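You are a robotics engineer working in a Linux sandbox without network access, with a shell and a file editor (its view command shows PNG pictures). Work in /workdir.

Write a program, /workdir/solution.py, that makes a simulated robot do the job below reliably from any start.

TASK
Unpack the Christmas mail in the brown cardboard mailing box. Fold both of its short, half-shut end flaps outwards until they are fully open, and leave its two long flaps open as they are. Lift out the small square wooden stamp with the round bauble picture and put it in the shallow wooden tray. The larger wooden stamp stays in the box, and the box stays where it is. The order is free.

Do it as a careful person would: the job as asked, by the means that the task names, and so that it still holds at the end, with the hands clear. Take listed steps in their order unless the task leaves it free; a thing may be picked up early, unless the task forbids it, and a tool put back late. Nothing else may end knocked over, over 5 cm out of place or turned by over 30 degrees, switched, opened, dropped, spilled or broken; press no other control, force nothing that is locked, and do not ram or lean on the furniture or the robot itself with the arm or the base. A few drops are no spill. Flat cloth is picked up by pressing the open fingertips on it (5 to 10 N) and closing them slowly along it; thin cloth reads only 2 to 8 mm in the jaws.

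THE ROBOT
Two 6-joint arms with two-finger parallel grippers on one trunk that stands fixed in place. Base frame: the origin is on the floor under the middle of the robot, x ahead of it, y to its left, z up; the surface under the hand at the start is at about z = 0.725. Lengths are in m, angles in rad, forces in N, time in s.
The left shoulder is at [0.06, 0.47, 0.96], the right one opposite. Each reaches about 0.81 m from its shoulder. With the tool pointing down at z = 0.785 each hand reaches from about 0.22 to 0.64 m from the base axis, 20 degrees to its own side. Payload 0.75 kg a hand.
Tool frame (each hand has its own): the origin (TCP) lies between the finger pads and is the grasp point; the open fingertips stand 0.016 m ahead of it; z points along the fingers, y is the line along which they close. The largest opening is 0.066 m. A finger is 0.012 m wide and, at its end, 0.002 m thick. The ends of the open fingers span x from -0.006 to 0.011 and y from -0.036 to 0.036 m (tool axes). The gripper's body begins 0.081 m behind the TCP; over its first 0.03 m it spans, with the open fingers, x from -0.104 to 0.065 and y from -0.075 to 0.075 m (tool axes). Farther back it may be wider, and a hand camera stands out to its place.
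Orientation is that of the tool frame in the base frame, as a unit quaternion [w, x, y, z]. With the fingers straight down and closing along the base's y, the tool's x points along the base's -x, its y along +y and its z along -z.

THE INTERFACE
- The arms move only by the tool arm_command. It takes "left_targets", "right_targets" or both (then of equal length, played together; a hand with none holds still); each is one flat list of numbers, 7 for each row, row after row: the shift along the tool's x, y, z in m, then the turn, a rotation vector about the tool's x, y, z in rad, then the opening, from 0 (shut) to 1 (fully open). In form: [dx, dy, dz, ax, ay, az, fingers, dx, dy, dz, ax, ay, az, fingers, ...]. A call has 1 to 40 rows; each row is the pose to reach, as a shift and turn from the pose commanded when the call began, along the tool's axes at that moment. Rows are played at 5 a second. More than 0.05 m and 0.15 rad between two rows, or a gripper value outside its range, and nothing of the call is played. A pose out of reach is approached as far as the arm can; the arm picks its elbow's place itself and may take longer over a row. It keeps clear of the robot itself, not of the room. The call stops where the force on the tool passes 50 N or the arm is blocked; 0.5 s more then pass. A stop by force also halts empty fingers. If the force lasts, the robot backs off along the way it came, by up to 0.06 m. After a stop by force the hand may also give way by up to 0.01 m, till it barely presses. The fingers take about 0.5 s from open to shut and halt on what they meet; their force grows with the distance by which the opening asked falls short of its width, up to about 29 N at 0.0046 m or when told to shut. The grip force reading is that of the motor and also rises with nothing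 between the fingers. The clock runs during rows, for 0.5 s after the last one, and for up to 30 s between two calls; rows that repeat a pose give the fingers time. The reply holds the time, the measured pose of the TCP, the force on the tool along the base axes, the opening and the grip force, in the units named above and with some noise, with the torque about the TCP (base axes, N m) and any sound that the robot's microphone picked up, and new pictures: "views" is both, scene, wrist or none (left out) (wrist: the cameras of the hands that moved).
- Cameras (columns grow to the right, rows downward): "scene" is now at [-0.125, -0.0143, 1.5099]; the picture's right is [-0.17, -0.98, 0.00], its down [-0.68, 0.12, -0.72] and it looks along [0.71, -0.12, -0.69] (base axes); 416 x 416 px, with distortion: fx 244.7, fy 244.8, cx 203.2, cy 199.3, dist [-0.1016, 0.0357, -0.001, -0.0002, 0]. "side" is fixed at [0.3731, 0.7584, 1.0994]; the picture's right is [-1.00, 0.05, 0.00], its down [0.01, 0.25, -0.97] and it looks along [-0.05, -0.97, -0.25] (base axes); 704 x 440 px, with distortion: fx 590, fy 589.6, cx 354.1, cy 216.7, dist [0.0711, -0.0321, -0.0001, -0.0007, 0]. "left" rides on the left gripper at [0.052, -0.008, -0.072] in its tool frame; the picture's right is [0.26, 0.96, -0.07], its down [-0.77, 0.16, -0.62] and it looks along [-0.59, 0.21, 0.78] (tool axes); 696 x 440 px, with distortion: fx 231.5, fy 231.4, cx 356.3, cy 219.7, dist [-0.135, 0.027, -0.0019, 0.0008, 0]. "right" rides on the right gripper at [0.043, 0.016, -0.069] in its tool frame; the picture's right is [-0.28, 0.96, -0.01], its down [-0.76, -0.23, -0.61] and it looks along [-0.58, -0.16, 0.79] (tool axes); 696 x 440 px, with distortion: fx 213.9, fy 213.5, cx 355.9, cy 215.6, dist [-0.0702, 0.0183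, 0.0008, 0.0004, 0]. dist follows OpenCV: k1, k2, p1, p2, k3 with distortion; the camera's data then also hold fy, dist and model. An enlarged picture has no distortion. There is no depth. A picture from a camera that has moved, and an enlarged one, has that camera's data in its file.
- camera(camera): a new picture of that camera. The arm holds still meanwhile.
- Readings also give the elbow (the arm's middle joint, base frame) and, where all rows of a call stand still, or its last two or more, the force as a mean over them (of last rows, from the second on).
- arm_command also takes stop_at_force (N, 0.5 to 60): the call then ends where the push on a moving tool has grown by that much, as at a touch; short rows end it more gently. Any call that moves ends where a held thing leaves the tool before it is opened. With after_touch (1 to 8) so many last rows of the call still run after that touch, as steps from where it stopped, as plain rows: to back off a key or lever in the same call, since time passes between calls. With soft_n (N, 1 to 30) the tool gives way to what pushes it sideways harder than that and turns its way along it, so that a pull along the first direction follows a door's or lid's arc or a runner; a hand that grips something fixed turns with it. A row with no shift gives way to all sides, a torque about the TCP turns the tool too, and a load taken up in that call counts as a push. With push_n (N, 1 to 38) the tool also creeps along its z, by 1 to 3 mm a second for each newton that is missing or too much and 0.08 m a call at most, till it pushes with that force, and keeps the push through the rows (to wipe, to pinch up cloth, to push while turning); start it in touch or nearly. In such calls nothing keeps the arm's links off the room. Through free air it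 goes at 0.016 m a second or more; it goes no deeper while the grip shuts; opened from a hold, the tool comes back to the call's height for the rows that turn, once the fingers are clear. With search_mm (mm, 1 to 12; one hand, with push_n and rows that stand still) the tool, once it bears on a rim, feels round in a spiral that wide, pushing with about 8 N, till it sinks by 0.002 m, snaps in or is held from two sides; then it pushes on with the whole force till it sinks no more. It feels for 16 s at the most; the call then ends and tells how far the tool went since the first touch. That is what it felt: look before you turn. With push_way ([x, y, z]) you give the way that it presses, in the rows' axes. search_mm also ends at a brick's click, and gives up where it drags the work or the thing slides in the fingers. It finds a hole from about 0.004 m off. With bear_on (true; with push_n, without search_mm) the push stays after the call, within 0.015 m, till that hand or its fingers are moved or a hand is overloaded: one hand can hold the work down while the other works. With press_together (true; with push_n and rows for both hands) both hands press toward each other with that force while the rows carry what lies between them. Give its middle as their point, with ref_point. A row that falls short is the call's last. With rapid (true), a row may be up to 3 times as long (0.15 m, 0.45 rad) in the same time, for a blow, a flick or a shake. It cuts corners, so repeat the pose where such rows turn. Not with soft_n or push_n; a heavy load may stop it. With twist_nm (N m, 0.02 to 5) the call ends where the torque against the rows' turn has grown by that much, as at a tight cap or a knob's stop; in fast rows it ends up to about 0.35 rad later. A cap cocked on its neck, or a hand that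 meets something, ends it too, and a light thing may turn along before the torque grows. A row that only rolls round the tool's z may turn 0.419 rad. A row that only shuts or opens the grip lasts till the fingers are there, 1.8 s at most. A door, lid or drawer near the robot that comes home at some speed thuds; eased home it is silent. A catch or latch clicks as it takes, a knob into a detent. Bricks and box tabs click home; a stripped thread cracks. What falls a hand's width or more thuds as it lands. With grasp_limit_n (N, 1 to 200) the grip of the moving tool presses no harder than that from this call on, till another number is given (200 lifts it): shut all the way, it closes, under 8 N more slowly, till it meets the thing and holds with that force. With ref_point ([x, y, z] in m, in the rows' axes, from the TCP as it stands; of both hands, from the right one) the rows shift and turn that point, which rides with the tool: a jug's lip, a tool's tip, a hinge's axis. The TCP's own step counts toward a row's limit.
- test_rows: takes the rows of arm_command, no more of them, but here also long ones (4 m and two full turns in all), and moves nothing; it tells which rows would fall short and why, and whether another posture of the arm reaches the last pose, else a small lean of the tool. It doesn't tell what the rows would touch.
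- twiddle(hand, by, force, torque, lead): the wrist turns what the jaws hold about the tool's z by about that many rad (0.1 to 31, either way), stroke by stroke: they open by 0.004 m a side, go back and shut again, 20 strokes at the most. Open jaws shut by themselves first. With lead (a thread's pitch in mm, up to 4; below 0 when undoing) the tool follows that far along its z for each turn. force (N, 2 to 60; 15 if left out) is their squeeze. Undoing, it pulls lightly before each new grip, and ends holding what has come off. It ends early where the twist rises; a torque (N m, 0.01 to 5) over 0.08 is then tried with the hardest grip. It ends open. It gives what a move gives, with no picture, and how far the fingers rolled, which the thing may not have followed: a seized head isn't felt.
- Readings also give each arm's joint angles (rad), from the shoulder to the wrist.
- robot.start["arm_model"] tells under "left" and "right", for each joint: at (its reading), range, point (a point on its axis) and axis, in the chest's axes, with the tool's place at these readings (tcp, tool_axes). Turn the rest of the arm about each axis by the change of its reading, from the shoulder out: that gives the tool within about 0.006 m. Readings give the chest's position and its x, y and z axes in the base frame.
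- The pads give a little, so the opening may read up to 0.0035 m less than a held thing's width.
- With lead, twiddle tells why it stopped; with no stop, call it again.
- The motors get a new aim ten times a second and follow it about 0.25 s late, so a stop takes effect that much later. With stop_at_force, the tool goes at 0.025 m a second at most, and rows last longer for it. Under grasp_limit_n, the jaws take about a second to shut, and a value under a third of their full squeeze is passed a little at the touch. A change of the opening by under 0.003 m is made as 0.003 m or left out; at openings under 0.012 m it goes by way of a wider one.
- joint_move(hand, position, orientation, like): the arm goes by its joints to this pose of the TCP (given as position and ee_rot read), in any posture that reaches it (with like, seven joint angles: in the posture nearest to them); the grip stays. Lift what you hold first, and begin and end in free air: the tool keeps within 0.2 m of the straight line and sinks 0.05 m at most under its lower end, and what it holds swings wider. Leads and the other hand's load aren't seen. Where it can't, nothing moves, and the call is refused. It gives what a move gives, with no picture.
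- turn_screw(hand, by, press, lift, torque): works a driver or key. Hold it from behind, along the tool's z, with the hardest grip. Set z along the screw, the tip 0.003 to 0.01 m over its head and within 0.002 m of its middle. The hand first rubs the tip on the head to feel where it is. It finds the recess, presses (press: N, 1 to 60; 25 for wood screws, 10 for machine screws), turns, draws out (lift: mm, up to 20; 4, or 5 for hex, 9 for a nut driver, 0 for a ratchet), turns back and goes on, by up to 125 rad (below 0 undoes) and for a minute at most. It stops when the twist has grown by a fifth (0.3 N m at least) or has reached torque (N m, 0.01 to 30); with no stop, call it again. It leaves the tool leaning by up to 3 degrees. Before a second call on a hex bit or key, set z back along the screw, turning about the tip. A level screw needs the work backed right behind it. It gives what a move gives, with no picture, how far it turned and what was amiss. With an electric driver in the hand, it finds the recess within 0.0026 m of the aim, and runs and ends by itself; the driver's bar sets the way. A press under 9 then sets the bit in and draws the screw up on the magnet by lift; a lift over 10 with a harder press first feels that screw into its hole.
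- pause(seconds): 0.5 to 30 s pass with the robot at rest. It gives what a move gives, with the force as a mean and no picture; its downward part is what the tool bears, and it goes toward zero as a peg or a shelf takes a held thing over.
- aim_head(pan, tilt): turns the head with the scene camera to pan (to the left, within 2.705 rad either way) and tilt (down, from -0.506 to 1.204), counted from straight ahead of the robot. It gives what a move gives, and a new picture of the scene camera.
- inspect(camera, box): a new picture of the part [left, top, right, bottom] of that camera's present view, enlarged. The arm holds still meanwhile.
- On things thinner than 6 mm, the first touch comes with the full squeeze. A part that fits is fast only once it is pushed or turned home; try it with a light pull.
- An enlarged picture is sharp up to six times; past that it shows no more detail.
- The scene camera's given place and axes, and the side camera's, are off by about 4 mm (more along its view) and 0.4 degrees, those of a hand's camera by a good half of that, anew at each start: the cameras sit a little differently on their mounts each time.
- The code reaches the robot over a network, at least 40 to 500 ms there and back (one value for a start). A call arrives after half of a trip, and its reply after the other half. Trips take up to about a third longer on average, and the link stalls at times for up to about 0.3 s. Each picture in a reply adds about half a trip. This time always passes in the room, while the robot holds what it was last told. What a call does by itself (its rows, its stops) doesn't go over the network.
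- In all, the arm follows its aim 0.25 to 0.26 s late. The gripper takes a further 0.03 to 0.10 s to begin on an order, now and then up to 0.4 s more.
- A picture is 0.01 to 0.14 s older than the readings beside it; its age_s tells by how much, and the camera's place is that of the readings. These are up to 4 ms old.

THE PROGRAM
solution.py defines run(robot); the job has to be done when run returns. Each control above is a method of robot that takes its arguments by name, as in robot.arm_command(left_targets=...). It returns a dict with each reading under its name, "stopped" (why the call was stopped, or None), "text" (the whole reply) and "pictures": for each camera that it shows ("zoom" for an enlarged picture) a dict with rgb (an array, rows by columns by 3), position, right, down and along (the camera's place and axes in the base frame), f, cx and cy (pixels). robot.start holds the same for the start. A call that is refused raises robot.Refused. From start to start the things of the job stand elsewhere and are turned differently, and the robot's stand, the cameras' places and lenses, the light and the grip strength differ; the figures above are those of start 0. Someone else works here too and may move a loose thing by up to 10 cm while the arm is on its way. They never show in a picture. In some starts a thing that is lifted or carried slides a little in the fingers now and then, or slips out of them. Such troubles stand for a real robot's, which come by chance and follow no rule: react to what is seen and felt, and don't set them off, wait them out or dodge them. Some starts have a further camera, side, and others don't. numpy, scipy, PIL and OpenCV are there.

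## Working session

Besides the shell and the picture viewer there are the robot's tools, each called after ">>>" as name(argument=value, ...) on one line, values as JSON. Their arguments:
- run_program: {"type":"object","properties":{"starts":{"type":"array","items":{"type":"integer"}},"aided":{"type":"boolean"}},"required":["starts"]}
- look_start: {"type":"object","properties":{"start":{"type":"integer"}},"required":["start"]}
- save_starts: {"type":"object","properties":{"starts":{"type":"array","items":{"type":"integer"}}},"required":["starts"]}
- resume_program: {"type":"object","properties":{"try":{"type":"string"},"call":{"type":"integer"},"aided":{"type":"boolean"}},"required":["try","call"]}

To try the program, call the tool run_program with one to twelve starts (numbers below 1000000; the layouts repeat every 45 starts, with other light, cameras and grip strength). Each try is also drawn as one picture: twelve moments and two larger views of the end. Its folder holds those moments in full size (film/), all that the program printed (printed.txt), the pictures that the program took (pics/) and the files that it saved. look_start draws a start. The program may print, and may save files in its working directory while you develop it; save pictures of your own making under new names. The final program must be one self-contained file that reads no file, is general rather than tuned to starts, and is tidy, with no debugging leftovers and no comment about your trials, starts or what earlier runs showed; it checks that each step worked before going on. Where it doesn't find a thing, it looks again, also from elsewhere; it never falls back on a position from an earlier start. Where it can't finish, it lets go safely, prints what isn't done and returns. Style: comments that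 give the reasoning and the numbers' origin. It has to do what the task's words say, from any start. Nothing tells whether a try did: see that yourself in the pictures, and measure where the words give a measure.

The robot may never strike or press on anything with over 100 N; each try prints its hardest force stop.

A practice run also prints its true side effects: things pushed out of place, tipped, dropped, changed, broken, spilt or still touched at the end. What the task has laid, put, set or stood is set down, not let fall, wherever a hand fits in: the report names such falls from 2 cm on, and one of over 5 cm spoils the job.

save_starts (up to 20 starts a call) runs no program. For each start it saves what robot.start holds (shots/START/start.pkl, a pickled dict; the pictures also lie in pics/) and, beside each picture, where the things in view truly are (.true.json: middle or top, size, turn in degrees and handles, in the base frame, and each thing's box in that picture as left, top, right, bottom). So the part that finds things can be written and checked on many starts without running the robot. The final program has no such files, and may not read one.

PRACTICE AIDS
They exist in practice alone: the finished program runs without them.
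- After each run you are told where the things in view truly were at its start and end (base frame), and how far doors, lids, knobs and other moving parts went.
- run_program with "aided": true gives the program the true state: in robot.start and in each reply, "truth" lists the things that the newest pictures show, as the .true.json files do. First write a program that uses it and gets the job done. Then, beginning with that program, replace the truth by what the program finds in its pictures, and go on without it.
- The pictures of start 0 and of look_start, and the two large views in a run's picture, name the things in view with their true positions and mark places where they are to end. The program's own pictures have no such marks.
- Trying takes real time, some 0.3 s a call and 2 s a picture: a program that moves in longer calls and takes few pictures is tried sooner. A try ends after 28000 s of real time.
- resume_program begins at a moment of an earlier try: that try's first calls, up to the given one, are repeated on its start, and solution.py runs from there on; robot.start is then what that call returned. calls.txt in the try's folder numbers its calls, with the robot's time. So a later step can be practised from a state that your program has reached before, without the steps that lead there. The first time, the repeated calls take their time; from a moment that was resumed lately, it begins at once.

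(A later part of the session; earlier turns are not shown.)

```bash
cd /workdir/dev && ls && cat build.sh show.sh && wc -l p*.py tail.py && cat p1_vision.py
```

```text
a1.py
a2.py
a3.py
a4.py
a5.py
a6.py
a7.py
a8.py
a9.py
build.sh
clean.py
common.py
dbg.py
kin.py
lib0.py
o1.txt
o2.txt
p1_vision.py
p2_arm.py
p3_plan.py
p4_job.py
replay.py
s2.py
sc0.png
sc1.png
sc2.png
show.sh
summ.py
summ.txt
t1.py
tail.py
v.png
vis0.py
#!/bin/bash
cd /workdir/dev
cat p1_vision.py p2_arm.py p3_plan.py p4_job.py > clean.py
if [ "$1" = final ]; then cp clean.py ../solution.py; else cat clean.py $1 tail.py > ../solution.py; fi
python3 -c "exec(open('/workdir/solution.py').read())"
#!/bin/bash
# compact log of a try
grep -v "fit [0-9]\|> advance\|> survey\|> plan_delivery\|> carry_stamp\|> stamp_\|> locate\|! advance\|! carry" /workdir/runs/$1/log.txt | if [ -z "$2" ]; then grep -v "< move"; else awk -v a=$2 -v b=$3 '$1>=a && $1<=b'; fi | sed 's/  */ /g; s/ None / /' | cut -c1-190
  627 p1_vision.py
  144 p2_arm.py
  157 p3_plan.py
  305 p4_job.py
   59 tail.py
 1292 total
"""Unpack the mailing box: fold out its end flaps and put the bauble stamp in the tray.

The box, the tray and the stamp are modelled as a few blocks whose edges are fitted to the
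pictures. The head camera finds them; a hand camera adds the scale and tells how that hand
truly lies against its readings. As a rule neither arm reaches both the box and the tray, so
the left hand sets the stamp down on bare table between them and the right hand takes it on.
"""
import itertools
from dataclasses import dataclass, replace

import cv2
import numpy as np
from scipy.optimize import minimize
from scipy.spatial.transform import Rotation

X, Y, Z = np.eye(3)
DEG = np.pi / 180
DOWN = np.diag([-1.0, 1.0, -1.0])  # fingers down, closing along the base's y
OPENING = 0.066
TIP = 0.016  # the fingertips stand this far ahead of the TCP


class Trouble(Exception):
    """A step did not work; the text says which."""


def turn(vector):
    return cv2.Rodrigues(np.asarray(vector, float))[0]


def turn_of(matrix):
    return Rotation.from_matrix(matrix).as_rotvec()


def unit(vectors):
    return vectors / (np.linalg.norm(vectors, axis=-1, keepdims=True) + 1e-12)


def wrap(angle, period=2 * np.pi):
    return (angle + period / 2) % period - period / 2


# ---------------------------------------------------------------------------------------------
# Models. A block is a 4 x 3 array: its middle, then its three half axes.
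# ---------------------------------------------------------------------------------------------

CARD = 0.003  # single-wall corrugated card


def block(middle, size):
    return np.vstack([middle, np.diag(size) / 2])


def moved(blocks, p, R):
    blocks = np.array(blocks) @ R.T
    blocks[:, 0] += p
    return blocks


@dataclass
class Thing:
    x: float
    y: float
    z: float
    yaw: float

    @property
    def place(self):
        return np.array([self.x, self.y, self.z])

    @property
    def axes(self):
        return turn(Z * self.yaw)

    def local(self, points):
        return (points - self.place) @ self.axes

    def placed(self, blocks):
        return moved(blocks, self.place, self.axes)


@dataclass
class Container(Thing):
    """Stands on the table at height z, with its length along its own y."""
    length: float
    width: float
    height: float

    def walls(self, wall, floor, end_height):
        parts = [block(Z * floor / 2, [self.width, self.length, floor])]
        for side in (-1, 1):
            parts.append(block([side * (self.width - wall) / 2, 0, self.height / 2],
                               [wall, self.length, self.height]))
            parts.append(block([0, side * (self.length - wall) / 2, end_height / 2],
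                               [self.width, wall, end_height]))
        return parts

    def covers(self, points, margin=0.0):
        half = np.array([self.width, self.length]) / 2 + margin
        return (np.abs(self.local(points)[..., :2]) < half).all(-1)

    def at_height(self, z, eye):
        """The copy standing at height z that looks just the same from the eye."""
        k = (z - eye[2]) / (self.z - eye[2])
        x, y, _ = eye + k * (self.place - eye)
        return replace(self, x=x, y=y, z=z, length=k * self.length, width=k * self.width,
                       height=k * self.height)


@dataclass
class Box(Container):
    """Flap angles count from shut. These are first guesses; the pictures correct them."""
    left: float = 30 * DEG
    right: float = 30 * DEG
    front: float = 115 * DEG
    back: float = 100 * DEG
    end_flap: float = 0.43  # flap lengths over the box's width: a little under a half
    long_flap: float = 0.47

    OUTWARD = {"left": Y, "right": -Y, "front": -X, "back": X}

    @property
    def top(self):
        return self.z + self.height + self.long_flap * self.width

    def flap(self, name):
        """Hinge middle, length and half of the hinge line of a flap, in the box's frame."""
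        out = self.OUTWARD[name]
        if name in ("left", "right"):  # these fold in under the long flaps, between the walls
            return (out * (self.length - CARD) / 2 + Z * (self.height - CARD),
                    self.end_flap * self.width, X * (self.width / 2 - 2 * CARD))
        return (out * (self.width - CARD) / 2 + Z * self.height,
                self.long_flap * self.width, Y * (self.length - CARD) / 2)

    def blocks(self, without=None):
        parts = self.walls(CARD, CARD, self.height - CARD)
        for name, out in self.OUTWARD.items():
            if name != without:
                hinge, length, across = self.flap(name)
                cos, sin = np.cos(getattr(self, name)), np.sin(getattr(self, name))
                half = (Z * sin - out * cos) * length / 2
                parts.append([hinge + half, half, across, (out * sin + Z * cos) * CARD / 2])
        return self.placed(parts)


@dataclass
class Tray(Container):
    BOARD = 0.006  # thickness of its walls and its floor
    RIM = 0.004  # the rim is rounded, so its outline is that of a thinner wall

    def blocks(self):
        return self.placed(self.walls(self.RIM, self.BOARD, self.height))


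@dataclass
class Stamp(Thing):
    """Its place is the middle of its top face, the only face with clear edges all round."""
    side: float

    THICK = 0.023  # wood and rubber; good to 3 mm, and setting down feels for the rest
    RING = 0.306  # radius of the bauble in the picture over the stamp's side
    RING_SHIFT = 0.08  # it sits off the middle by this share, to leave room for its cap

    def blocks(self):
        return self.placed([block([0, 0, 0], [self.side, self.side, 0.0002])])


@dataclass
class Offset:
    """How a hand lies against its readings: a shift, and a turn about the TCP, in base axes."""
    x: float = 0.0
    y: float = 0.0
    z: float = 0.0
    ax: float = 0.0
    ay: float = 0.0
    az: float = 0.0

    def unknown(self, share=1.0):
        """Its numbers for a fit. The robot's description gives some millimetres and 2 to 6
        degrees; from one posture to another they change by a share of that."""
        return [(self, "x y z", share * 0.007), (self, "ax ay az", share * 0.06)]

    def true(self, p, R):
        return p + [self.x, self.y, self.z], turn([self.ax, self.ay, self.az]) @ R

    def read(self, p, R):
        return p - [self.x, self.y, self.z], turn([self.ax, self.ay, self.az]).T @ R


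def corners(blocks):
    signs = np.array(list(itertools.product((-1, 1), repeat=3)))
    return blocks[:, :1] + signs @ blocks[:, 1:]


def finger_blocks(gap):
    """The two wedge-shaped fingers as stairs, in the tool's frame."""
    parts = []
    for side, back in itertools.product((-1, 1), np.arange(1, 9) * 0.011):
        grown = min(back, 0.06)  # they widen over their first 6 cm, to 54 by 28 mm
        wide, thick = 0.012 + 0.7 * grown, 0.002 + 0.43 * grown
        parts.append(block([0.002, side * (gap + thick) / 2, TIP - back + 0.0055],
                           [wide, thick, 0.011]))
    return np.array(parts)


def hand_points(gap):
    """Points every 6 mm along the edges of the hand's parts, in the tool's frame.

    The spans are those of the robot's description; the shape between them is the hand's
    outline as seen from the side.
    """
    bracket = moved([block([0, 0, 0], [0.046, 0.044, 0.024])], [-0.084, 0, -0.112], turn(25 * DEG * Y))
    parts = [*finger_blocks(gap), *bracket,
             block([0, 0, -0.084], [0.04, 0.152, 0.024]),  # the fingers' rail
             block([0.043, 0, -0.082], [0.044, 0.056, 0.022]),  # the camera, on either hand
             block([-0.01, 0, -0.16], [0.1, 0.08, 0.1])]  # motor and wrist
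    points = []
    for part in corners(np.array(parts)):
        for a, bit in itertools.product(range(8), (1, 2, 4)):
            if not a & bit:
                count = int(np.linalg.norm(part[a] - part[a | bit]) / 0.006) + 1
                points.append(np.linspace(part[a], part[a | bit], count + 1))
    points = np.vstack(points)
    return points[np.unique(np.round(points / 0.005), axis=0, return_index=True)[1]]


def distances(points, blocks):
    """From each point to the nearest block; 0 inside one."""
    half = np.linalg.norm(blocks[:, 1:], axis=2)
    local = (points - blocks[:, :1]) @ unit(blocks[:, 1:]).transpose(0, 2, 1)
    return np.linalg.norm(np.maximum(np.abs(local) - half[:, None], 0), axis=2).min(0)


def first_hits(blocks, eye, points):
    """Where the ray to each point first meets a block: 1 at the point, inf if nowhere."""
    inverse = np.linalg.inv(blocks[:, 1:])
    origin, ray = (eye - blocks[:, :1]) @ inverse, (points - eye) @ inverse + 1e-12
    a, b = (-1 - origin) / ray, (1 - origin) / ray
    enter, leave = np.minimum(a, b).max(2), np.maximum(a, b).min(2)
    return np.where((enter < leave) & (enter > 0), enter, np.inf).min(0)


# ---------------------------------------------------------------------------------------------
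# Pictures, and fitting the models to them
# ---------------------------------------------------------------------------------------------

def sample(image, pixels):
    grid = pixels.astype(np.float32).reshape(len(pixels), -1, 2)
    values = cv2.remap(image, grid, None, cv2.INTER_LINEAR)
    return values.reshape(pixels.shape[:-1] + image.shape[2:])


def plane(thing, half_x, half_y, step):
    """A level grid of points round a thing's place; rows run along its x."""
    xs, ys = np.arange(-half_x, half_x, step), np.arange(-half_y, half_y, step)
    return thing.place + xs[:, None, None] * thing.axes[:, 0] + ys[:, None] * thing.axes[:, 1]


def white_of(rgb):
    """The table is the largest bright thing in a view from above, so it is the white card."""
    darkest = rgb.min(2)
    return np.maximum(np.median(rgb[darkest >= np.percentile(darkest, 75)], axis=0), 0.01)


class View:
    """A picture with its camera and that camera's white. A hand's also has the read tool pose."""

    def __init__(self, picture, white, tool=None, offset=None, gap=OPENING):
        self.eye = np.array(picture["position"], float)
        axes = np.array([picture["right"], picture["down"], picture["along"]]).T
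        self.axes = Rotation.from_matrix(axes).as_matrix()
        self.focal = np.array([picture["f"], picture.get("fy", picture["f"])])
        self.centre = np.array([picture["cx"], picture["cy"]])
        self.distortion = np.array(picture.get("dist", np.zeros(5)), float)
        self.tool, self.offset, self.own_offset = tool, offset, Offset()
        # What hides the view rides with the tool; 4 mm more covers the camera's mounting.
        self.in_the_way = finger_blocks(gap - 0.004) if gap else np.array(
            [*finger_blocks(0.036), block(Z * 0.012, [0.064, 0.064, 0.034])])

        rgb = cv2.GaussianBlur(np.float32(picture["rgb"] / white), (0, 0), 0.8)
        rgb /= white_of(rgb).mean()  # the exposure changes from picture to picture
        self.rgb = rgb
        self.tone = np.sqrt(180 * rgb + 8)  # the root evens out contrast in light and shade
        red, green, blue = cv2.split(cv2.GaussianBlur(rgb, (0, 0), 0.8))
        self.warmth = (red - blue) / (red + blue + 0.04)  # table 0, card and wood over 0.25
        self.brown = ((self.warmth > 0.2) & (red > 0.9 * green)).astype(np.float32)
        self.bare = ((np.abs(self.warmth) < 0.12) & (green > 0.45)).astype(np.float32)
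        # The robot is dark and colourless; edges on it or beside it are not the model's.
        robot = ((green < 0.3) & (self.warmth < 0.1)).astype(np.uint8)
        robot = cv2.morphologyEx(robot, cv2.MORPH_OPEN, np.ones((7, 7), np.uint8))
        self.clear = 1 - cv2.dilate(robot, np.ones((9, 9), np.uint8))

    def true_tool(self):
        return self.own_offset.true(*self.offset.true(*self.tool))

    def fingers(self):
        return () if self.tool is None else moved(self.in_the_way, *self.true_tool())

    def pose(self):
        if self.tool is None:
            return self.eye, self.axes
        p, R = self.true_tool()
        change = R @ self.tool[1].T
        return p + change @ (self.eye - self.tool[0]), change @ self.axes

    def project(self, points):
        eye, axes = self.pose()
        d = (points - eye) @ axes
        depth = np.maximum(d[..., 2], 1e-3)
        x, y = d[..., 0] / depth, d[..., 1] / depth
        k1, k2, p1, p2, k3 = self.distortion
        r2 = np.minimum(x * x + y * y, 6.0)  # the polynomial means nothing outside the picture
        gain = 1 + r2 * (k1 + r2 * (k2 + r2 * k3))
        bent = [x * gain + 2 * p1 * x * y + p2 * (r2 + 2 * x * x),
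                y * gain + 2 * p2 * x * y + p1 * (r2 + 2 * y * y)]
        return np.stack(bent, -1) * self.focal + self.centre


class Edges:
    """Points along the visible outlines of blocks, each matched to an edge in a picture."""

    def __init__(self, blocks, view, reach, others=(), gap=0.007):
        self.view = view
        eye, axes = view.pose()
        self.index, self.local, along = self.outlines(blocks, eye, gap)
        points = self.points(blocks)
        out = unit(np.cross(points - eye, along))
        out *= np.sign(np.sum(out * (points - blocks[self.index, 0]), 1))[:, None]

        # An edge shows where the ray that just misses it goes on for 5 mm or more.
        solids = np.array([*blocks, *others, *view.fingers()])
        far = np.linalg.norm(points - eye, axis=1)
        beyond = (first_hits(solids, eye, points + 0.0003 * out) - 1) * far
        pixels = view.project(points)
        normal = unit(view.project(points + 0.001 * along) - pixels)[:, ::-1] * [1, -1]
        outward = view.project(points + 0.001 * out) - pixels
        normal *= np.sign(np.sum(normal * outward, 1))[:, None]
        keep = ((beyond > 0.005) & ((points - eye) @ axes[:, 2] > 0.45 * far)
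                & (sample(view.clear, pixels) > 0))
        shift, strength = self.search(pixels, normal, np.isinf(beyond), reach)
        self.index, self.local, self.normal = self.index[keep], self.local[keep], normal[keep]
        self.found, self.strength = (pixels + shift[:, None] * normal)[keep], strength[keep]

    @staticmethod
    def outlines(blocks, eye, gap):
        """Points on the edges between a face that looks at the eye and one that does not."""
        index, local, along = [], [], []
        for number, part in enumerate(blocks):
            seen_from = np.linalg.solve(part[1:].T, eye - part[0])
            for k, a, b in itertools.product(range(3), (-1, 1), (-1, 1)):
                i, j = (k + 1) % 3, (k + 2) % 3
                count = int(2 * np.linalg.norm(part[1 + k]) / gap)
                if count >= 2 and (seen_from[i] * a > 1) != (seen_from[j] * b > 1):
                    line = np.zeros((count, 3))
                    line[:, i], line[:, j] = a, b
                    line[:, k] = (2 * np.arange(count) + 1) / count - 1
                    local.append(line)
                    index += [number] * count
                    along += [part[1 + k]] * count
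        return np.array(index), np.vstack(local), unit(np.array(along))

    def search(self, pixels, normal, against_table, reach):
        """The best edge within reach pixels along each normal: its shift and strength (0-1)."""
        steps = np.arange(-reach - 1, reach + 1.01, 0.5)
        sideways = np.array([-2, 0, 2])[:, None] * (normal[:, ::-1] * [1, -1])[:, None, None]
        grid = (pixels[:, None] + steps[:, None] * normal[:, None])[:, :, None] + sideways
        profile, clear = sample(self.view.tone, grid).mean(2), sample(self.view.clear, grid).min(2)
        slope = profile[:, 2:] - profile[:, :-2]
        # Against the table, blue rises and the inner side is brown, which rules out shadows.
        # Other edges may go either way.
        inside = sample(self.view.warmth, grid[:, 1:-1, 1] - 2.5 * normal[:, None])
        size = np.where(against_table[:, None],
                        1.5 * np.maximum(slope[..., 2], 0) * np.clip(inside / 0.15, 0, 1) ** 2,
                        np.linalg.norm(slope, axis=2))
        before, at, after, steps = size[:, :-2], size[:, 1:-1], size[:, 2:], steps[2:-2]
        peak = (at >= before) & (at > after) & (clear[:, :-4] * clear[:, 4:] > 0)
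        best = np.arange(len(pixels)), (at * peak * np.exp(-(steps / reach) ** 2)).argmax(1)
        bend = np.minimum(before[best] - 2 * at[best] + after[best], -1e-6)
        fine = np.clip(0.25 * (before[best] - after[best]) / bend, -0.25, 0.25)
        # Grain alone gives slopes of up to about 0.15.
        return steps[best[1]] + fine, np.clip((at[best] - 0.15) / 0.5, 0, 1) * peak[best]

    def points(self, blocks):
        parts = blocks[self.index]
        return parts[:, 0] + np.einsum("ni,nij->nj", self.local, parts[:, 1:])

    def misses(self, blocks):
        return np.sum((self.view.project(self.points(blocks)) - self.found) * self.normal, 1)


def agreement(blocks, view, others=(), gap=0.007):
    """The share of the visible outline that lies on an edge; under 30 points count for less."""
    edges = Edges(blocks, view, 3, others, gap)
    near = np.exp(-(edges.misses(blocks) / 1.5) ** 2)
    return float(np.sum(edges.strength * near) / max(len(near), 30))


def fit(things, views, free, reaches, others=(), gap=0.007):
    """Adjust things, in place, till their outlines lie on the pictures' edges.

    free lists (object, names of its numbers, how far each is likely to be off); reaches gives
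    the search width in pixels for each round. Returns the agreement in the worst view.
    """
    unknowns = [(owner, name) for owner, names, _ in free for name in names.split()]
    stiffness = np.array([spread ** -2.0 for _, names, spread in free for _ in names.split()])

    def blocks_for(numbers):
        for (owner, name), number in zip(unknowns, numbers):
            setattr(owner, name, float(number))
        return np.concatenate([thing.blocks() for thing in things])

    def misses_for(numbers):
        blocks = blocks_for(numbers)
        return np.concatenate([edges.misses(blocks) for edges in matches])

    values = first = np.array([getattr(owner, name) for owner, name in unknowns])
    for reach in reaches:
        matches = [Edges(blocks_for(values), view, reach, others, gap) for view in views]
        strength = np.concatenate([edges.strength for edges in matches])
        misses = misses_for(values)
        slopes = np.array([misses_for(values + 1e-5 * nudge) - misses
                           for nudge in np.eye(len(values))]) / 1e-5
        step = np.zeros(len(values))
        for share in (0.6, 0.3, 0.2, 0.2, 0.2):  # ever less patient with wrong matches
            left = (misses + step @ slopes) / max(0.8, share * reach)
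            weights = strength / (1 + left ** 2) ** 2 / max(1, reach / 4) ** 2
            step = -np.linalg.solve((slopes * weights) @ slopes.T + np.diag(stiffness),
                                    slopes @ (weights * misses) + stiffness * (values - first))
        values = values + step
    return min(agreement(blocks_for(values), view, others, gap) for view in views)


FINE = (5, 4, 3, 2, 2)
NEAR = (12, 9, 7) + FINE
WIDE = (24, 24, 16) + NEAR  # 24 pixels are 6 degrees in a hand camera


def brown_rectangles(view, area):
    """Up to three brown, oblong patches of the box's and tray's size on the plane of area."""
    step = 0.005
    grid = plane(area, 0.4, 0.7, step)
    brown = sample(view.brown, view.project(grid))
    best, shapes = np.full(brown.shape, -1.0), np.zeros(brown.shape + (2,))
    window = plane(Thing(0, 0, 0, 0), 0.3, 0.3, step)
    for length, yaw in itertools.product(0.24 * 1.1 ** np.arange(8), np.arange(-90, 90, 10) * DEG):
        shape = Container(0, 0, 0, yaw, length, 0.68 * length, 0)
        inside = shape.covers(window)
        rim = shape.covers(window, 0.02) & ~inside
        score = cv2.filter2D(brown, -1, inside / inside.sum() - rim / rim.sum(),
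                             borderType=cv2.BORDER_CONSTANT)
        shapes[score > best] = length, yaw
        best = np.maximum(best, score)
    found = []
    while len(found) < 3 and best.max() > 0.4:
        at = np.unravel_index(best.argmax(), best.shape)
        length, yaw = shapes[at]
        found.append(Container(*grid[at], yaw, length, 0.68 * length, 0))
        best[found[-1].covers(grid, 0.05)] = -1
    return found


def fit_shape(thing, view, reaches):
    """Fit place and size at a given table height, which one camera alone cannot tell."""
    return fit([thing], [view], [(thing, "x y length", 0.03), (thing, "yaw", 0.2),
                                 (thing, "width", 0.1 * thing.width),
                                 (thing, "height", 0.1 * thing.height)], reaches)


def cover_brown(thing, view):
    """Shift, turn and scale a guess till its silhouette holds most brown and least else."""
    gain = 2 * view.brown - 1

    def changed(by):
        k = 1 + 3 * by[3]  # the factors 3 and 6 make all four move the rim about alike
        return replace(thing, x=thing.x + by[0], y=thing.y + by[1], yaw=thing.yaw + 6 * by[2],
                       length=k * thing.length, width=k * thing.width, height=k * thing.height)

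    def loss(by):
        mask = np.zeros(gain.shape, np.uint8)
        for pixels in view.project(corners(changed(by).blocks())):
            cv2.fillConvexPoly(mask, cv2.convexHull(np.int32(16 * pixels)), 1, shift=4)
        return -gain[mask > 0].sum()

    simplex = 0.02 * np.vstack([np.zeros(4), np.eye(4)])
    return changed(minimize(loss, simplex[0], method="Nelder-Mead", bounds=[(-0.08, 0.08)] * 4,
                            options={"initial_simplex": simplex, "maxfev": 150}).x)


def best_shape(guesses, view):
    guesses = [cover_brown(guess, view) for guess in guesses]
    scores = [fit_shape(guess, view, (7,) + FINE) for guess in guesses]
    return guesses[int(np.argmax(scores))] if scores and max(scores) > 0.7 else None


def find_box(view, patches, **flaps):
    """Seen from the head, the box with its flaps covers more table than it stands on."""
    guesses = []
    for patch, twist in itertools.product(patches, (-12 * DEG, 12 * DEG)):
        length = 0.87 * patch.length
        x, y, _ = patch.at_height(patch.z + 0.2 * length, view.eye).place
        guesses.append(Box(x, y, patch.z, patch.yaw + twist, length, 0.38 * length, 0.23 * length,
                           **flaps))
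    return best_shape(guesses, view)


def find_tray(view, patches):
    guesses = []
    for patch, ratio in itertools.product(patches, (0.6, 0.72)):
        x, y, _ = patch.at_height(patch.z + 0.014, view.eye).place
        guesses.append(Tray(x, y, patch.z, patch.yaw, patch.length, ratio * patch.length, 0.023))
    return best_shape(guesses, view)


def measure_flaps(box, view):
    """Try every angle of each end flap, since a fit only finds what is near, then refine."""
    angles = np.arange(0, 181, 3) * DEG
    for name in ("left", "right"):
        scores = [agreement(replace(box, **{name: angle}).blocks(), view) for angle in angles]
        setattr(box, name, angles[np.argmax(scores)])
    return fit([box], [view], [(box, "x y", 0.003), (box, "yaw", 0.02),
                               (box, "left right", 3 * DEG)], FINE)


def rings(view, grid, radii):
    """The three best thin dark circles on a grid of 1 mm: (contrast, middle, radius)."""
    pixels = view.project(grid)
    light = np.log(cv2.GaussianBlur(sample(view.rgb[..., 0].copy(), pixels), (0, 0), 0.7) + 0.05)

    def shifted(image, by):
        return cv2.warpAffine(image, np.array([[1, 0, -by[1]], [0, 1, -by[0]]]),
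                              image.shape[::-1], borderMode=cv2.BORDER_REPLICATE)

    spokes = [np.array([np.cos(a), np.sin(a)]) for a in np.arange(16) * np.pi / 8]
    dips = [np.minimum(shifted(light, 2.5 * s), shifted(light, -2.5 * s)) - light for s in spokes]
    best, size = np.zeros_like(light), np.zeros_like(light)
    for radius in radii:
        around = np.sort([shifted(d, 1000 * radius * s) for d, s in zip(dips, spokes)], axis=0)
        score = around[3:6].mean(0)  # the bauble's cap and its wavy line spoil up to three spokes
        size[score > best] = radius
        best = np.maximum(best, score)
    best *= cv2.blur(sample(view.warmth, pixels), (15, 15)) > 0.1  # it is printed on wood
    found = []
    for _ in range(3):
        at = np.unravel_index(best.argmax(), best.shape)
        found.append((float(best[at]), grid[at], float(size[at])))
        best[np.linalg.norm(grid - grid[at], axis=2) < 0.01] = 0
    return found


def square_round(view, middle, radius):
    """The stamp's top face round a ring: the square whose inside differs most from outside."""
    along = np.linspace(-0.42, 0.42, 12)[:, None]
    normals = np.array([X, Y, -X, -Y])[:, None]
    border = normals / 2 + along * np.cross(Z, normals)
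    best, best_contrast = None, -1.0
    for yaw, share in itertools.product(np.arange(0, 360, 4) * DEG, (0.96, 1.0, 1.04)):
        side, axes = share * radius / Stamp.RING, turn(Z * yaw)
        stamp = Stamp(*(middle + Stamp.RING_SHIFT * side * axes[:, 0]), yaw, side)
        inner, outer = (sample(view.tone, view.project(stamp.place + (side * border + by * normals) @ axes.T))
                        for by in (-0.0015, 0.0015))
        contrast = np.sqrt(np.linalg.norm((inner - outer).mean(1), axis=1)).sum()
        if contrast > best_contrast:
            best, best_contrast = stamp, contrast
    return best


def bauble_likeness(view, stamp):
    """Correlation of the top face with a drawn bauble: ring, wavy line, cap and loop."""
    drawing = np.zeros((200, 200), np.float32)  # 200 pixels to the side, the cap downwards
    middle, radius = 100 - round(200 * Stamp.RING_SHIFT), round(200 * Stamp.RING)
    across = np.arange(-radius, radius)
    cv2.circle(drawing, (100, middle), radius, 1, 3)
    cv2.polylines(drawing, [np.int32(np.c_[100 + across, middle + 2 + 10 * np.cos(across / 11)])], False, 1, 3)
    cv2.rectangle(drawing, (88, middle + radius), (112, middle + radius + 20), 1, -1)
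    cv2.circle(drawing, (100, middle + radius + 31), 11, 1, 3)
    drawing = cv2.resize(drawing, (50, 50), interpolation=cv2.INTER_AREA)[3:-3, 3:-3]
    grid = plane(stamp, 0.4301 * stamp.side, 0.4301 * stamp.side, stamp.side / 50)
    seen = -sample(view.tone, view.project(grid))[..., 0]
    drawing, seen = (cv2.GaussianBlur(image, (0, 0), 1.2) - cv2.GaussianBlur(image, (0, 0), 4)
                     for image in (drawing, seen))
    return max(unit(np.rot90(drawing, k).ravel()) @ unit(seen.ravel()) for k in range(4))


def fit_stamp(stamp, views, others, spread):
    """Pale wood isn't browner than its shadow, so the table is put in as just another block."""
    table = block(stamp.place - 0.2 * Z, [2, 2, 0.01])
    return fit([stamp], views, [(stamp, "x y", 0.003), (stamp, "yaw", 0.1)]
               + [(stamp, *entry) for entry in spread.items()], (3, 3, 2, 2), [*others, table], 0.003)


def find_bauble(view, grid, others, side=None):
    """The wooden square with a ring on it, as it would lie on the grid's plane, or None."""
    low, high = (0.032, 0.064) if side is None else (0.8 * side, 1.2 * side)
    for contrast, middle, radius in rings(view, grid, np.arange(low, high, 0.0015) * Stamp.RING):
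        if contrast > 0.01:
            stamp = square_round(view, middle, radius)
            fit_stamp(stamp, [view], others, {"side": 0.002})
            if bauble_likeness(view, stamp) > 0.45:  # other round drawings reach about 0.25
                return stamp
    return None


def free_spots(grid, free, least, ample):
    """(Cost, point) every 14 mm of a 2 mm grid, where all is free for the least way round."""
    room = 0.002 * cv2.distanceTransform(np.pad(np.uint8(free), 1), cv2.DIST_L2, 5)[1:-1, 1:-1]
    grid, room = grid[::7, ::7], room[::7, ::7]
    return [(0.5 * max(ample - r, 0), p) for p, r in zip(grid[room > least], room[room > least])]


def tray_spots(view, tray, side):
    floor = replace(tray, z=tray.z + tray.BOARD)
    grid = plane(floor, tray.width / 2 - tray.BOARD, tray.length / 2 - tray.BOARD, 0.002)
    tone = cv2.GaussianBlur(sample(view.tone, view.project(grid)), (0, 0), 0.7)
    # The grain runs lengthwise, so along its length the bare floor hardly changes.
    change = np.linalg.norm(np.gradient(tone, axis=1), axis=2)
    taken = cv2.morphologyEx(np.uint8(change > 0.4), cv2.MORPH_OPEN, np.ones((2, 2), np.uint8))
    taken = cv2.morphologyEx(taken, cv2.MORPH_CLOSE, np.ones((1, 20), np.uint8))
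    return free_spots(grid, taken == 0, 0.71 * side, 0.06)  # 0.71: half the stamp's diagonal


def table_spots(view, area, side):
    """Bare table is pale and smooth; its edge shows as a step, whatever the floor's colour."""
    grid = plane(area, 0.2, 0.25, 0.002)
    pixels = view.project(grid)
    tone = cv2.GaussianBlur(sample(view.tone, pixels).mean(2), (0, 0), 1)
    free = (sample(view.bare, pixels) > 0.5) & (np.hypot(*np.gradient(tone)) < 0.15)
    return free_spots(grid, free, 0.71 * side, 0.05)
```

```bash
cd /workdir/dev && cat p2_arm.py p3_plan.py
```

```text
# ---------------------------------------------------------------------------------------------
# The arms
# ---------------------------------------------------------------------------------------------

class Arm:
    """A pose is (position, axes). It is a true one, as the head sees it, unless called read."""

    # Friction holds a joint till its aim is this far ahead, and the shoulder also sags. Both
    # are measured by moving to and fro; at the fingers the shoulder's part comes to 2 cm.
    PLAY = np.array([0.002, 0.017, 0.0045, 0.002, 0.0015, 0.002])
    SAG = np.array([0, 0.018, 0, 0, 0, 0])

    def __init__(self, robot, side):
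        self.robot, self.side = robot, side
        model = robot.start["arm_model"][side]
        chain = np.array([*np.array(model["point"])[[1, 3, 5]], model["tcp"]])
        self.shoulder = chain[0] + robot.start["chest position"]
        self.upper, self.fore, self.hand = np.linalg.norm(np.diff(chain, axis=0), axis=1)
        self.wrist_range = np.array(model["range"])[4:, 1]
        self.play, self.lead = self.PLAY.copy(), self.SAG.copy()
        self.offset, self.gap = Offset(), OPENING
        self.white = white_of(robot.start["pictures"][side]["rgb"])
        self.note(robot.start)

    def note(self, reply):
        w, *xyz = reply[self.side + "_ee_rot"]
        self.read = np.array(reply[self.side + "_position"]), Rotation.from_quat([*xyz, w]).as_matrix()
        self.width = reply[self.side + "_grip_width"]

    @property
    def pose(self):
        return self.offset.true(*self.read)

    def joints(self, p, R):
        """Swing, shoulder, elbow and three wrist angles for a read pose, with the elbow up."""
        wrist = p - self.hand * R[:, 2] - self.shoulder
        far, a, b = np.linalg.norm(wrist), self.upper, self.fore
        elbow = np.arccos(np.clip((far ** 2 - a ** 2 - b ** 2) / (2 * a * b), -1, 1))
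        shoulder = np.arccos(wrist[2] / far) - np.arctan2(b * np.sin(elbow), a + b * np.cos(elbow))
        swing = np.arctan2(wrist[1], wrist[0])
        W = (turn(Z * swing) @ turn(Y * (shoulder + elbow))).T @ R
        return np.array([swing, shoulder, elbow, np.arctan2(W[1, 2], W[0, 2]),
                         np.arccos(np.clip(W[2, 2], -1, 1)), np.arctan2(W[2, 1], -W[2, 0])])

    def forward(self, q):
        upper = turn(Z * q[0]) @ turn(Y * q[1])
        fore = upper @ turn(Y * q[2])
        R = fore @ turn(Z * q[3]) @ turn(Y * q[4]) @ turn(Z * q[5])
        return self.shoulder + (self.upper * upper + self.fore * fore + self.hand * R)[:, 2], R

    def reaches(self, pose, spare=0.0):
        """The robot stops 1 cm short of a straight arm; a straight wrist would spin round."""
        p, R = self.offset.read(*pose)
        if np.linalg.norm(p - self.hand * R[:, 2] - self.shoulder) > self.upper + self.fore - 0.01 - spare:
            return False
        q = self.joints(p, R)
        return q[4] > 0.2 and (np.abs(q[3:]) < self.wrist_range - 0.02 - spare / 0.05).all()

    def trace(self, poses, step):
        """Joint angles along straight lines. The hand turns as even joint moves would turn it,
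        so it never takes the way through the wrist's stop."""
        p, R = self.read
        path = [self.joints(p, R)]
        for pose in poses:
            if not self.reaches(pose):
                raise Trouble(f"a pose is out of the {self.side} arm's reach")
            goal, R = self.offset.read(*pose)
            q, change = path[-1], self.joints(goal, R) - path[-1]
            axes = [self.forward(q + share * change)[1] for share in np.linspace(0, 1, 9)]
            turning = 8 * max(np.linalg.norm(turn_of(a.T @ b)) for a, b in zip(axes, axes[1:]))
            count = int(max(np.linalg.norm(goal - p) / step, turning / 0.13, *np.abs(change) / 0.13)) + 1
            # The soft joints overshoot a sudden stop, so each line eases in and out.
            speeds = np.convolve(np.ones(count), np.ones(3 if count < 4 else 6))
            for share in np.cumsum(speeds) / speeds.sum():
                path.append(self.joints(p + share * (goal - p), self.forward(q + share * change)[1]))
            p = goal
        return path

    def send(self, rows):
        reply = self.robot.arm_command(**{self.side + "_targets": np.ravel(rows).tolist()})
        self.note(reply)
        if reply["stopped"]:
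            self.lead = self.SAG.copy()  # a stop brings the aim back to where the arm is
            raise Trouble(f"the {self.side} arm stopped: {reply['stopped']}")

    def move(self, *poses, step=0.035):
        """Where a joint turns back, its play is taken up first, in rows of its own."""
        path = self.trace(poses, step)
        aims = [path[0] + self.lead]
        for q, ahead in zip(path, path[1:]):
            # The factor takes up all play within 2 mm of way, and little of it for mere noise.
            lead = np.clip(self.lead + 12 * (ahead - q), -self.play, self.play)
            if np.abs(lead - self.lead).sum() > 0.008:
                aims += [q + (self.lead + lead) / 2, q + lead]
            aims.append(ahead + lead)
            self.lead = lead
        aims = [self.forward(aim - self.SAG) for aim in aims + aims[-1:]]  # one more to settle
        for first in range(0, len(aims) - 1, 40):
            origin, axes = aims[first]
            self.send([[*(p - origin) @ axes, *turn_of(axes.T @ R), self.gap / OPENING]
                       for p, R in aims[first + 1:first + 41]])

    def settle(self, pose, within=0.002):
        """Go to a pose in free air and correct what is left, learning the shoulder's play."""
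        for _ in range(4):
            before, way = self.lead[1], np.linalg.norm(self.pose[0] - pose[0])
            self.move(pose)
            short = (self.joints(*self.offset.read(*pose)) - self.joints(*self.read))[1]
            if way < 0.12:  # on longer ways the sag changes too
                turned = (self.lead[1] - before) / (2 * self.play[1])
                self.play[1] = np.clip(self.play[1] + 0.3 * turned * short, 0.01, 0.028)
                self.lead[1] = np.clip(self.lead[1] + 0.3 * abs(turned) * short, -self.play[1], self.play[1])
            if np.linalg.norm(self.pose[0] - pose[0]) < within:
                break

    def touch_down(self):
        """Lower the hand till what it holds stands. Friction swamps the force reading, but the
        soft arm then stays behind its aim, at about 0.5 N a millimetre."""
        R, behind, short = self.pose[1], np.zeros(6), 0.0
        for _ in range(8):
            aim = self.pose[0] - 0.008 * Z, R
            self.move(aim, step=0.004)
            behind += self.joints(*self.offset.read(*aim)) - self.joints(*self.read)
            short += self.pose[0][2] - aim[0][2]
            if short > 0.009:  # in free air it stays behind by 5 mm at most
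                self.lead = self.lead + behind
                self.move(self.pose)  # takes the push off, so the hand won't drop as it opens
                return
        raise Trouble(f"the {self.side} hand found nothing to set the stamp on")

    @property
    def holds(self):
        return self.gap == 0 and self.width > 0.01

    def grip(self, gap):
        self.gap = min(gap, OPENING)
        self.send([[0, 0, 0, 0, 0, 0, self.gap / OPENING]] * 4)  # the fingers may begin 0.5 s late

    def view(self):
        self.note(self.robot.pause(seconds=0.5))
        picture = self.robot.camera(camera=self.side)["pictures"][self.side]
        return View(picture, self.white, self.read, self.offset, 0 if self.holds else self.width)


# ---------------------------------------------------------------------------------------------
# Planning: of many ways to hold the hand, the plainest that is in reach and touches nothing else
# ---------------------------------------------------------------------------------------------

HAND = hand_points(OPENING)
PLATFORM = block([0, 0, 0.42], [0.36, 1.4, 0.84])  # the robot's own stand, as its head sees it
SPARE_REACH = 0.01  # kept for the corrections that a last look brings
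LEAST_ROOM, AMPLE_ROOM = 0.004, 0.02  # the hand's place is known to about 4 mm
FLAP_AIM = 128 * DEG  # a little farther out than the open long flaps
HOVER = 0.035  # this far above its grasp, the fingertips clear the stamp by 2 cm
GRIP_DEPTH = 0.016  # of the fingertips under the stamp's top: two thirds of its thickness


@dataclass
class Plan:
    arm: Arm
    way_in: list  # poses from above the box down to where the work begins
    work: list
    way_out: list
    score: float  # the room round the hand, less a cost for awkwardness
    hold: tuple = ()  # yaw, lean, shift and tilt of a grasp


def holding(place, yaw, lean, shift, tilt=0.0):
    """The hand's pose on a stamp. It leans about the line of closing, so the pads lie flat."""
    level = turn(Z * yaw)
    R = level @ turn(X * tilt) @ turn(-Y * lean) @ DOWN
    return place + level[:, 0] * shift - Z * GRIP_DEPTH - R[:, 2] * TIP, R


def in_reach(arm, p, R):
    """The pose at p, with the wrist leaned toward the shoulder as far as the reach demands."""
    axis = unit(np.cross(p - arm.shoulder, Z))
    for lean in np.arange(0, 60, 2) * DEG:
        pose = p, turn(axis * lean) @ R
        if arm.reaches(pose, SPARE_REACH):
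            break
    return pose


def best_plan(options, make):
    """Options are (cost in metres of room, arguments for make). None if none of them works."""
    best = None
    for cost, *arguments in sorted(options, key=lambda option: option[0]):
        if best and best.score >= AMPLE_ROOM - cost:
            break
        plan = make(*arguments)
        if plan and (not best or plan.score - cost > best.score):
            best = replace(plan, score=plan.score - cost)
    return best


class Planner:
    def __init__(self, box, tray):
        self.box, self.tray = box, tray
        self.safe_z = box.top + 0.06  # for the TCP: fingers and a stamp hang 3 cm lower
        self.blocks = self.obstacles()

    def obstacles(self, without=None):
        return np.array([*self.box.blocks(without), *self.tray.blocks(), PLATFORM])

    def way_up(self, arm, pose):
        p, R = pose
        rises = np.linspace(HOVER, max(self.safe_z - p[2], HOVER), 4)
        return [in_reach(arm, p + Z * rise, R) for rise in rises]

    def plan(self, arm, work, blocks, hold=()):
        if not all(arm.reaches(pose, SPARE_REACH) for pose in work):
            return None
        room = self.room(arm, work, blocks)
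        if room < LEAST_ROOM:
            return None
        way_in, way_out = self.way_up(arm, work[0])[::-1], self.way_up(arm, work[-1])
        if not all(arm.reaches(pose, SPARE_REACH) for pose in way_in + way_out):
            return None
        room = min(room, self.room(arm, way_in + way_out * (len(work) > 1), blocks))
        return Plan(arm, way_in, work, way_out, room, hold) if room >= LEAST_ROOM else None

    @staticmethod
    def room(arm, poses, blocks):
        room = AMPLE_ROOM
        for p, R in poses:
            wrist = (p - arm.hand * R[:, 2])[None]  # a ball of 5 cm radius holds wrist and forearm
            room = min(room, distances(p + HAND @ R.T, blocks).min(), distances(wrist, blocks)[0] - 0.05)
            if room < LEAST_ROOM:
                break
        return room

    def flap(self, arm, name):
        """One open finger hooks under the flap's free edge and follows it round the hinge.

        The fingers point outwards by tilt, so that the pad lifts as it pushes; a flat push on a
        half-shut flap would go into the hinge and shove the box.
        """
        box, out = self.box, Box.OUTWARD[name]
        hinge, length, _ = box.flap(name)
        angles = np.linspace(getattr(box, name), FLAP_AIM, 6)
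        blocks = self.obstacles(name)

        def along(angle):
            return Z * np.sin(angle) - out * np.cos(angle)

        def pose_at(angle, tilt, lean, swing, shift):
            # The tip starts 18 mm clear of the edge and then overlaps it by 15 mm: both are
            # some four times what the hand's place is off.
            if angle is None:
                tip = length * along(angles[0]) - 0.018 * (out + Z)
            else:
                tip = length * along(angle) - 0.015 * along(max(angle, 90 * DEG - tilt))
            R = box.axes @ turn(Z * swing) @ turn(-Y * lean) @ turn(X * out[1] * tilt) @ DOWN
            finger = R @ [0.002, -out[1] * OPENING / 2, TIP]
            return box.place + box.axes @ (hinge + tip + X * shift) - finger, R

        def make(tilt, *rest):
            work = []
            for angle in (None, *angles):  # more tilt gives more reach toward the far end
                while not arm.reaches(pose_at(angle, tilt, *rest), SPARE_REACH):
                    tilt += 4 * DEG
                    if tilt > 80 * DEG:
                        return None
                work.append(pose_at(angle, tilt, *rest))
            return self.plan(arm, work, blocks)

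        choices = itertools.product(np.arange(10, 51, 10) * DEG, np.arange(0, 33, 8) * DEG,
                                    np.arange(-15, 16, 15) * DEG, (0.012, 0, -0.012, -0.024))
        return best_plan([(0.01 * (abs(tilt - 35 * DEG) + lean + abs(swing)) + 0.1 * abs(shift),
                           tilt, lean, swing, shift) for tilt, lean, swing, shift in choices], make)

    def grasp(self, arm, stamp):
        """A grasp by two opposite sides. Off the middle, or tilted, only for reach or room."""
        def make(yaw, lean, shift, tilt):
            return self.plan(arm, [holding(stamp.place, yaw, lean, shift, tilt)], self.blocks,
                             (yaw, lean, shift, tilt))

        choices = itertools.product(wrap(stamp.yaw + np.arange(4) * np.pi / 2),
                                    np.array([-28, -20, -12, -8, -4, 0, 4, 8, 12, 20, 28]) * DEG,
                                    (-0.006, 0, 0.006), np.array([-6, 0, 6]) * DEG)
        return best_plan([(0.001 * abs(yaw) + 0.015 * abs(lean) + 0.6 * abs(shift) + 0.04 * abs(tilt),
                           yaw, lean, shift, tilt) for yaw, lean, shift, tilt in choices], make)

    def put_down(self, grasp, stamp, spots, taker=None):
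        """Where to set the held stamp, of spots (cost, point); a taker must be able to grasp it."""
        def make(spot, yaw, slant):
            there = Stamp(*(spot + Z * (Stamp.THICK + abs(slant) * stamp.side / 2)), yaw, stamp.side)
            plan = self.plan(grasp.arm, [holding(there.place, yaw, lean + slant, shift)], self.blocks)
            if plan and taker:
                onward = self.grasp(taker, there)
                return onward and replace(plan, score=min(plan.score, onward.score + 0.005))
            return plan

        # In a tight place it may land on an edge: at 12 degrees its middle then sinks by 5 mm.
        _, lean, shift, _ = grasp.hold
        choices = itertools.product(spots, np.arange(-180, 180, 30) * DEG, (-12 * DEG, 0, 12 * DEG))
        return best_plan([(cost + 0.001 * abs(yaw) + 0.04 * abs(slant), spot, yaw, slant)
                          for (cost, spot), yaw, slant in choices], make)
```

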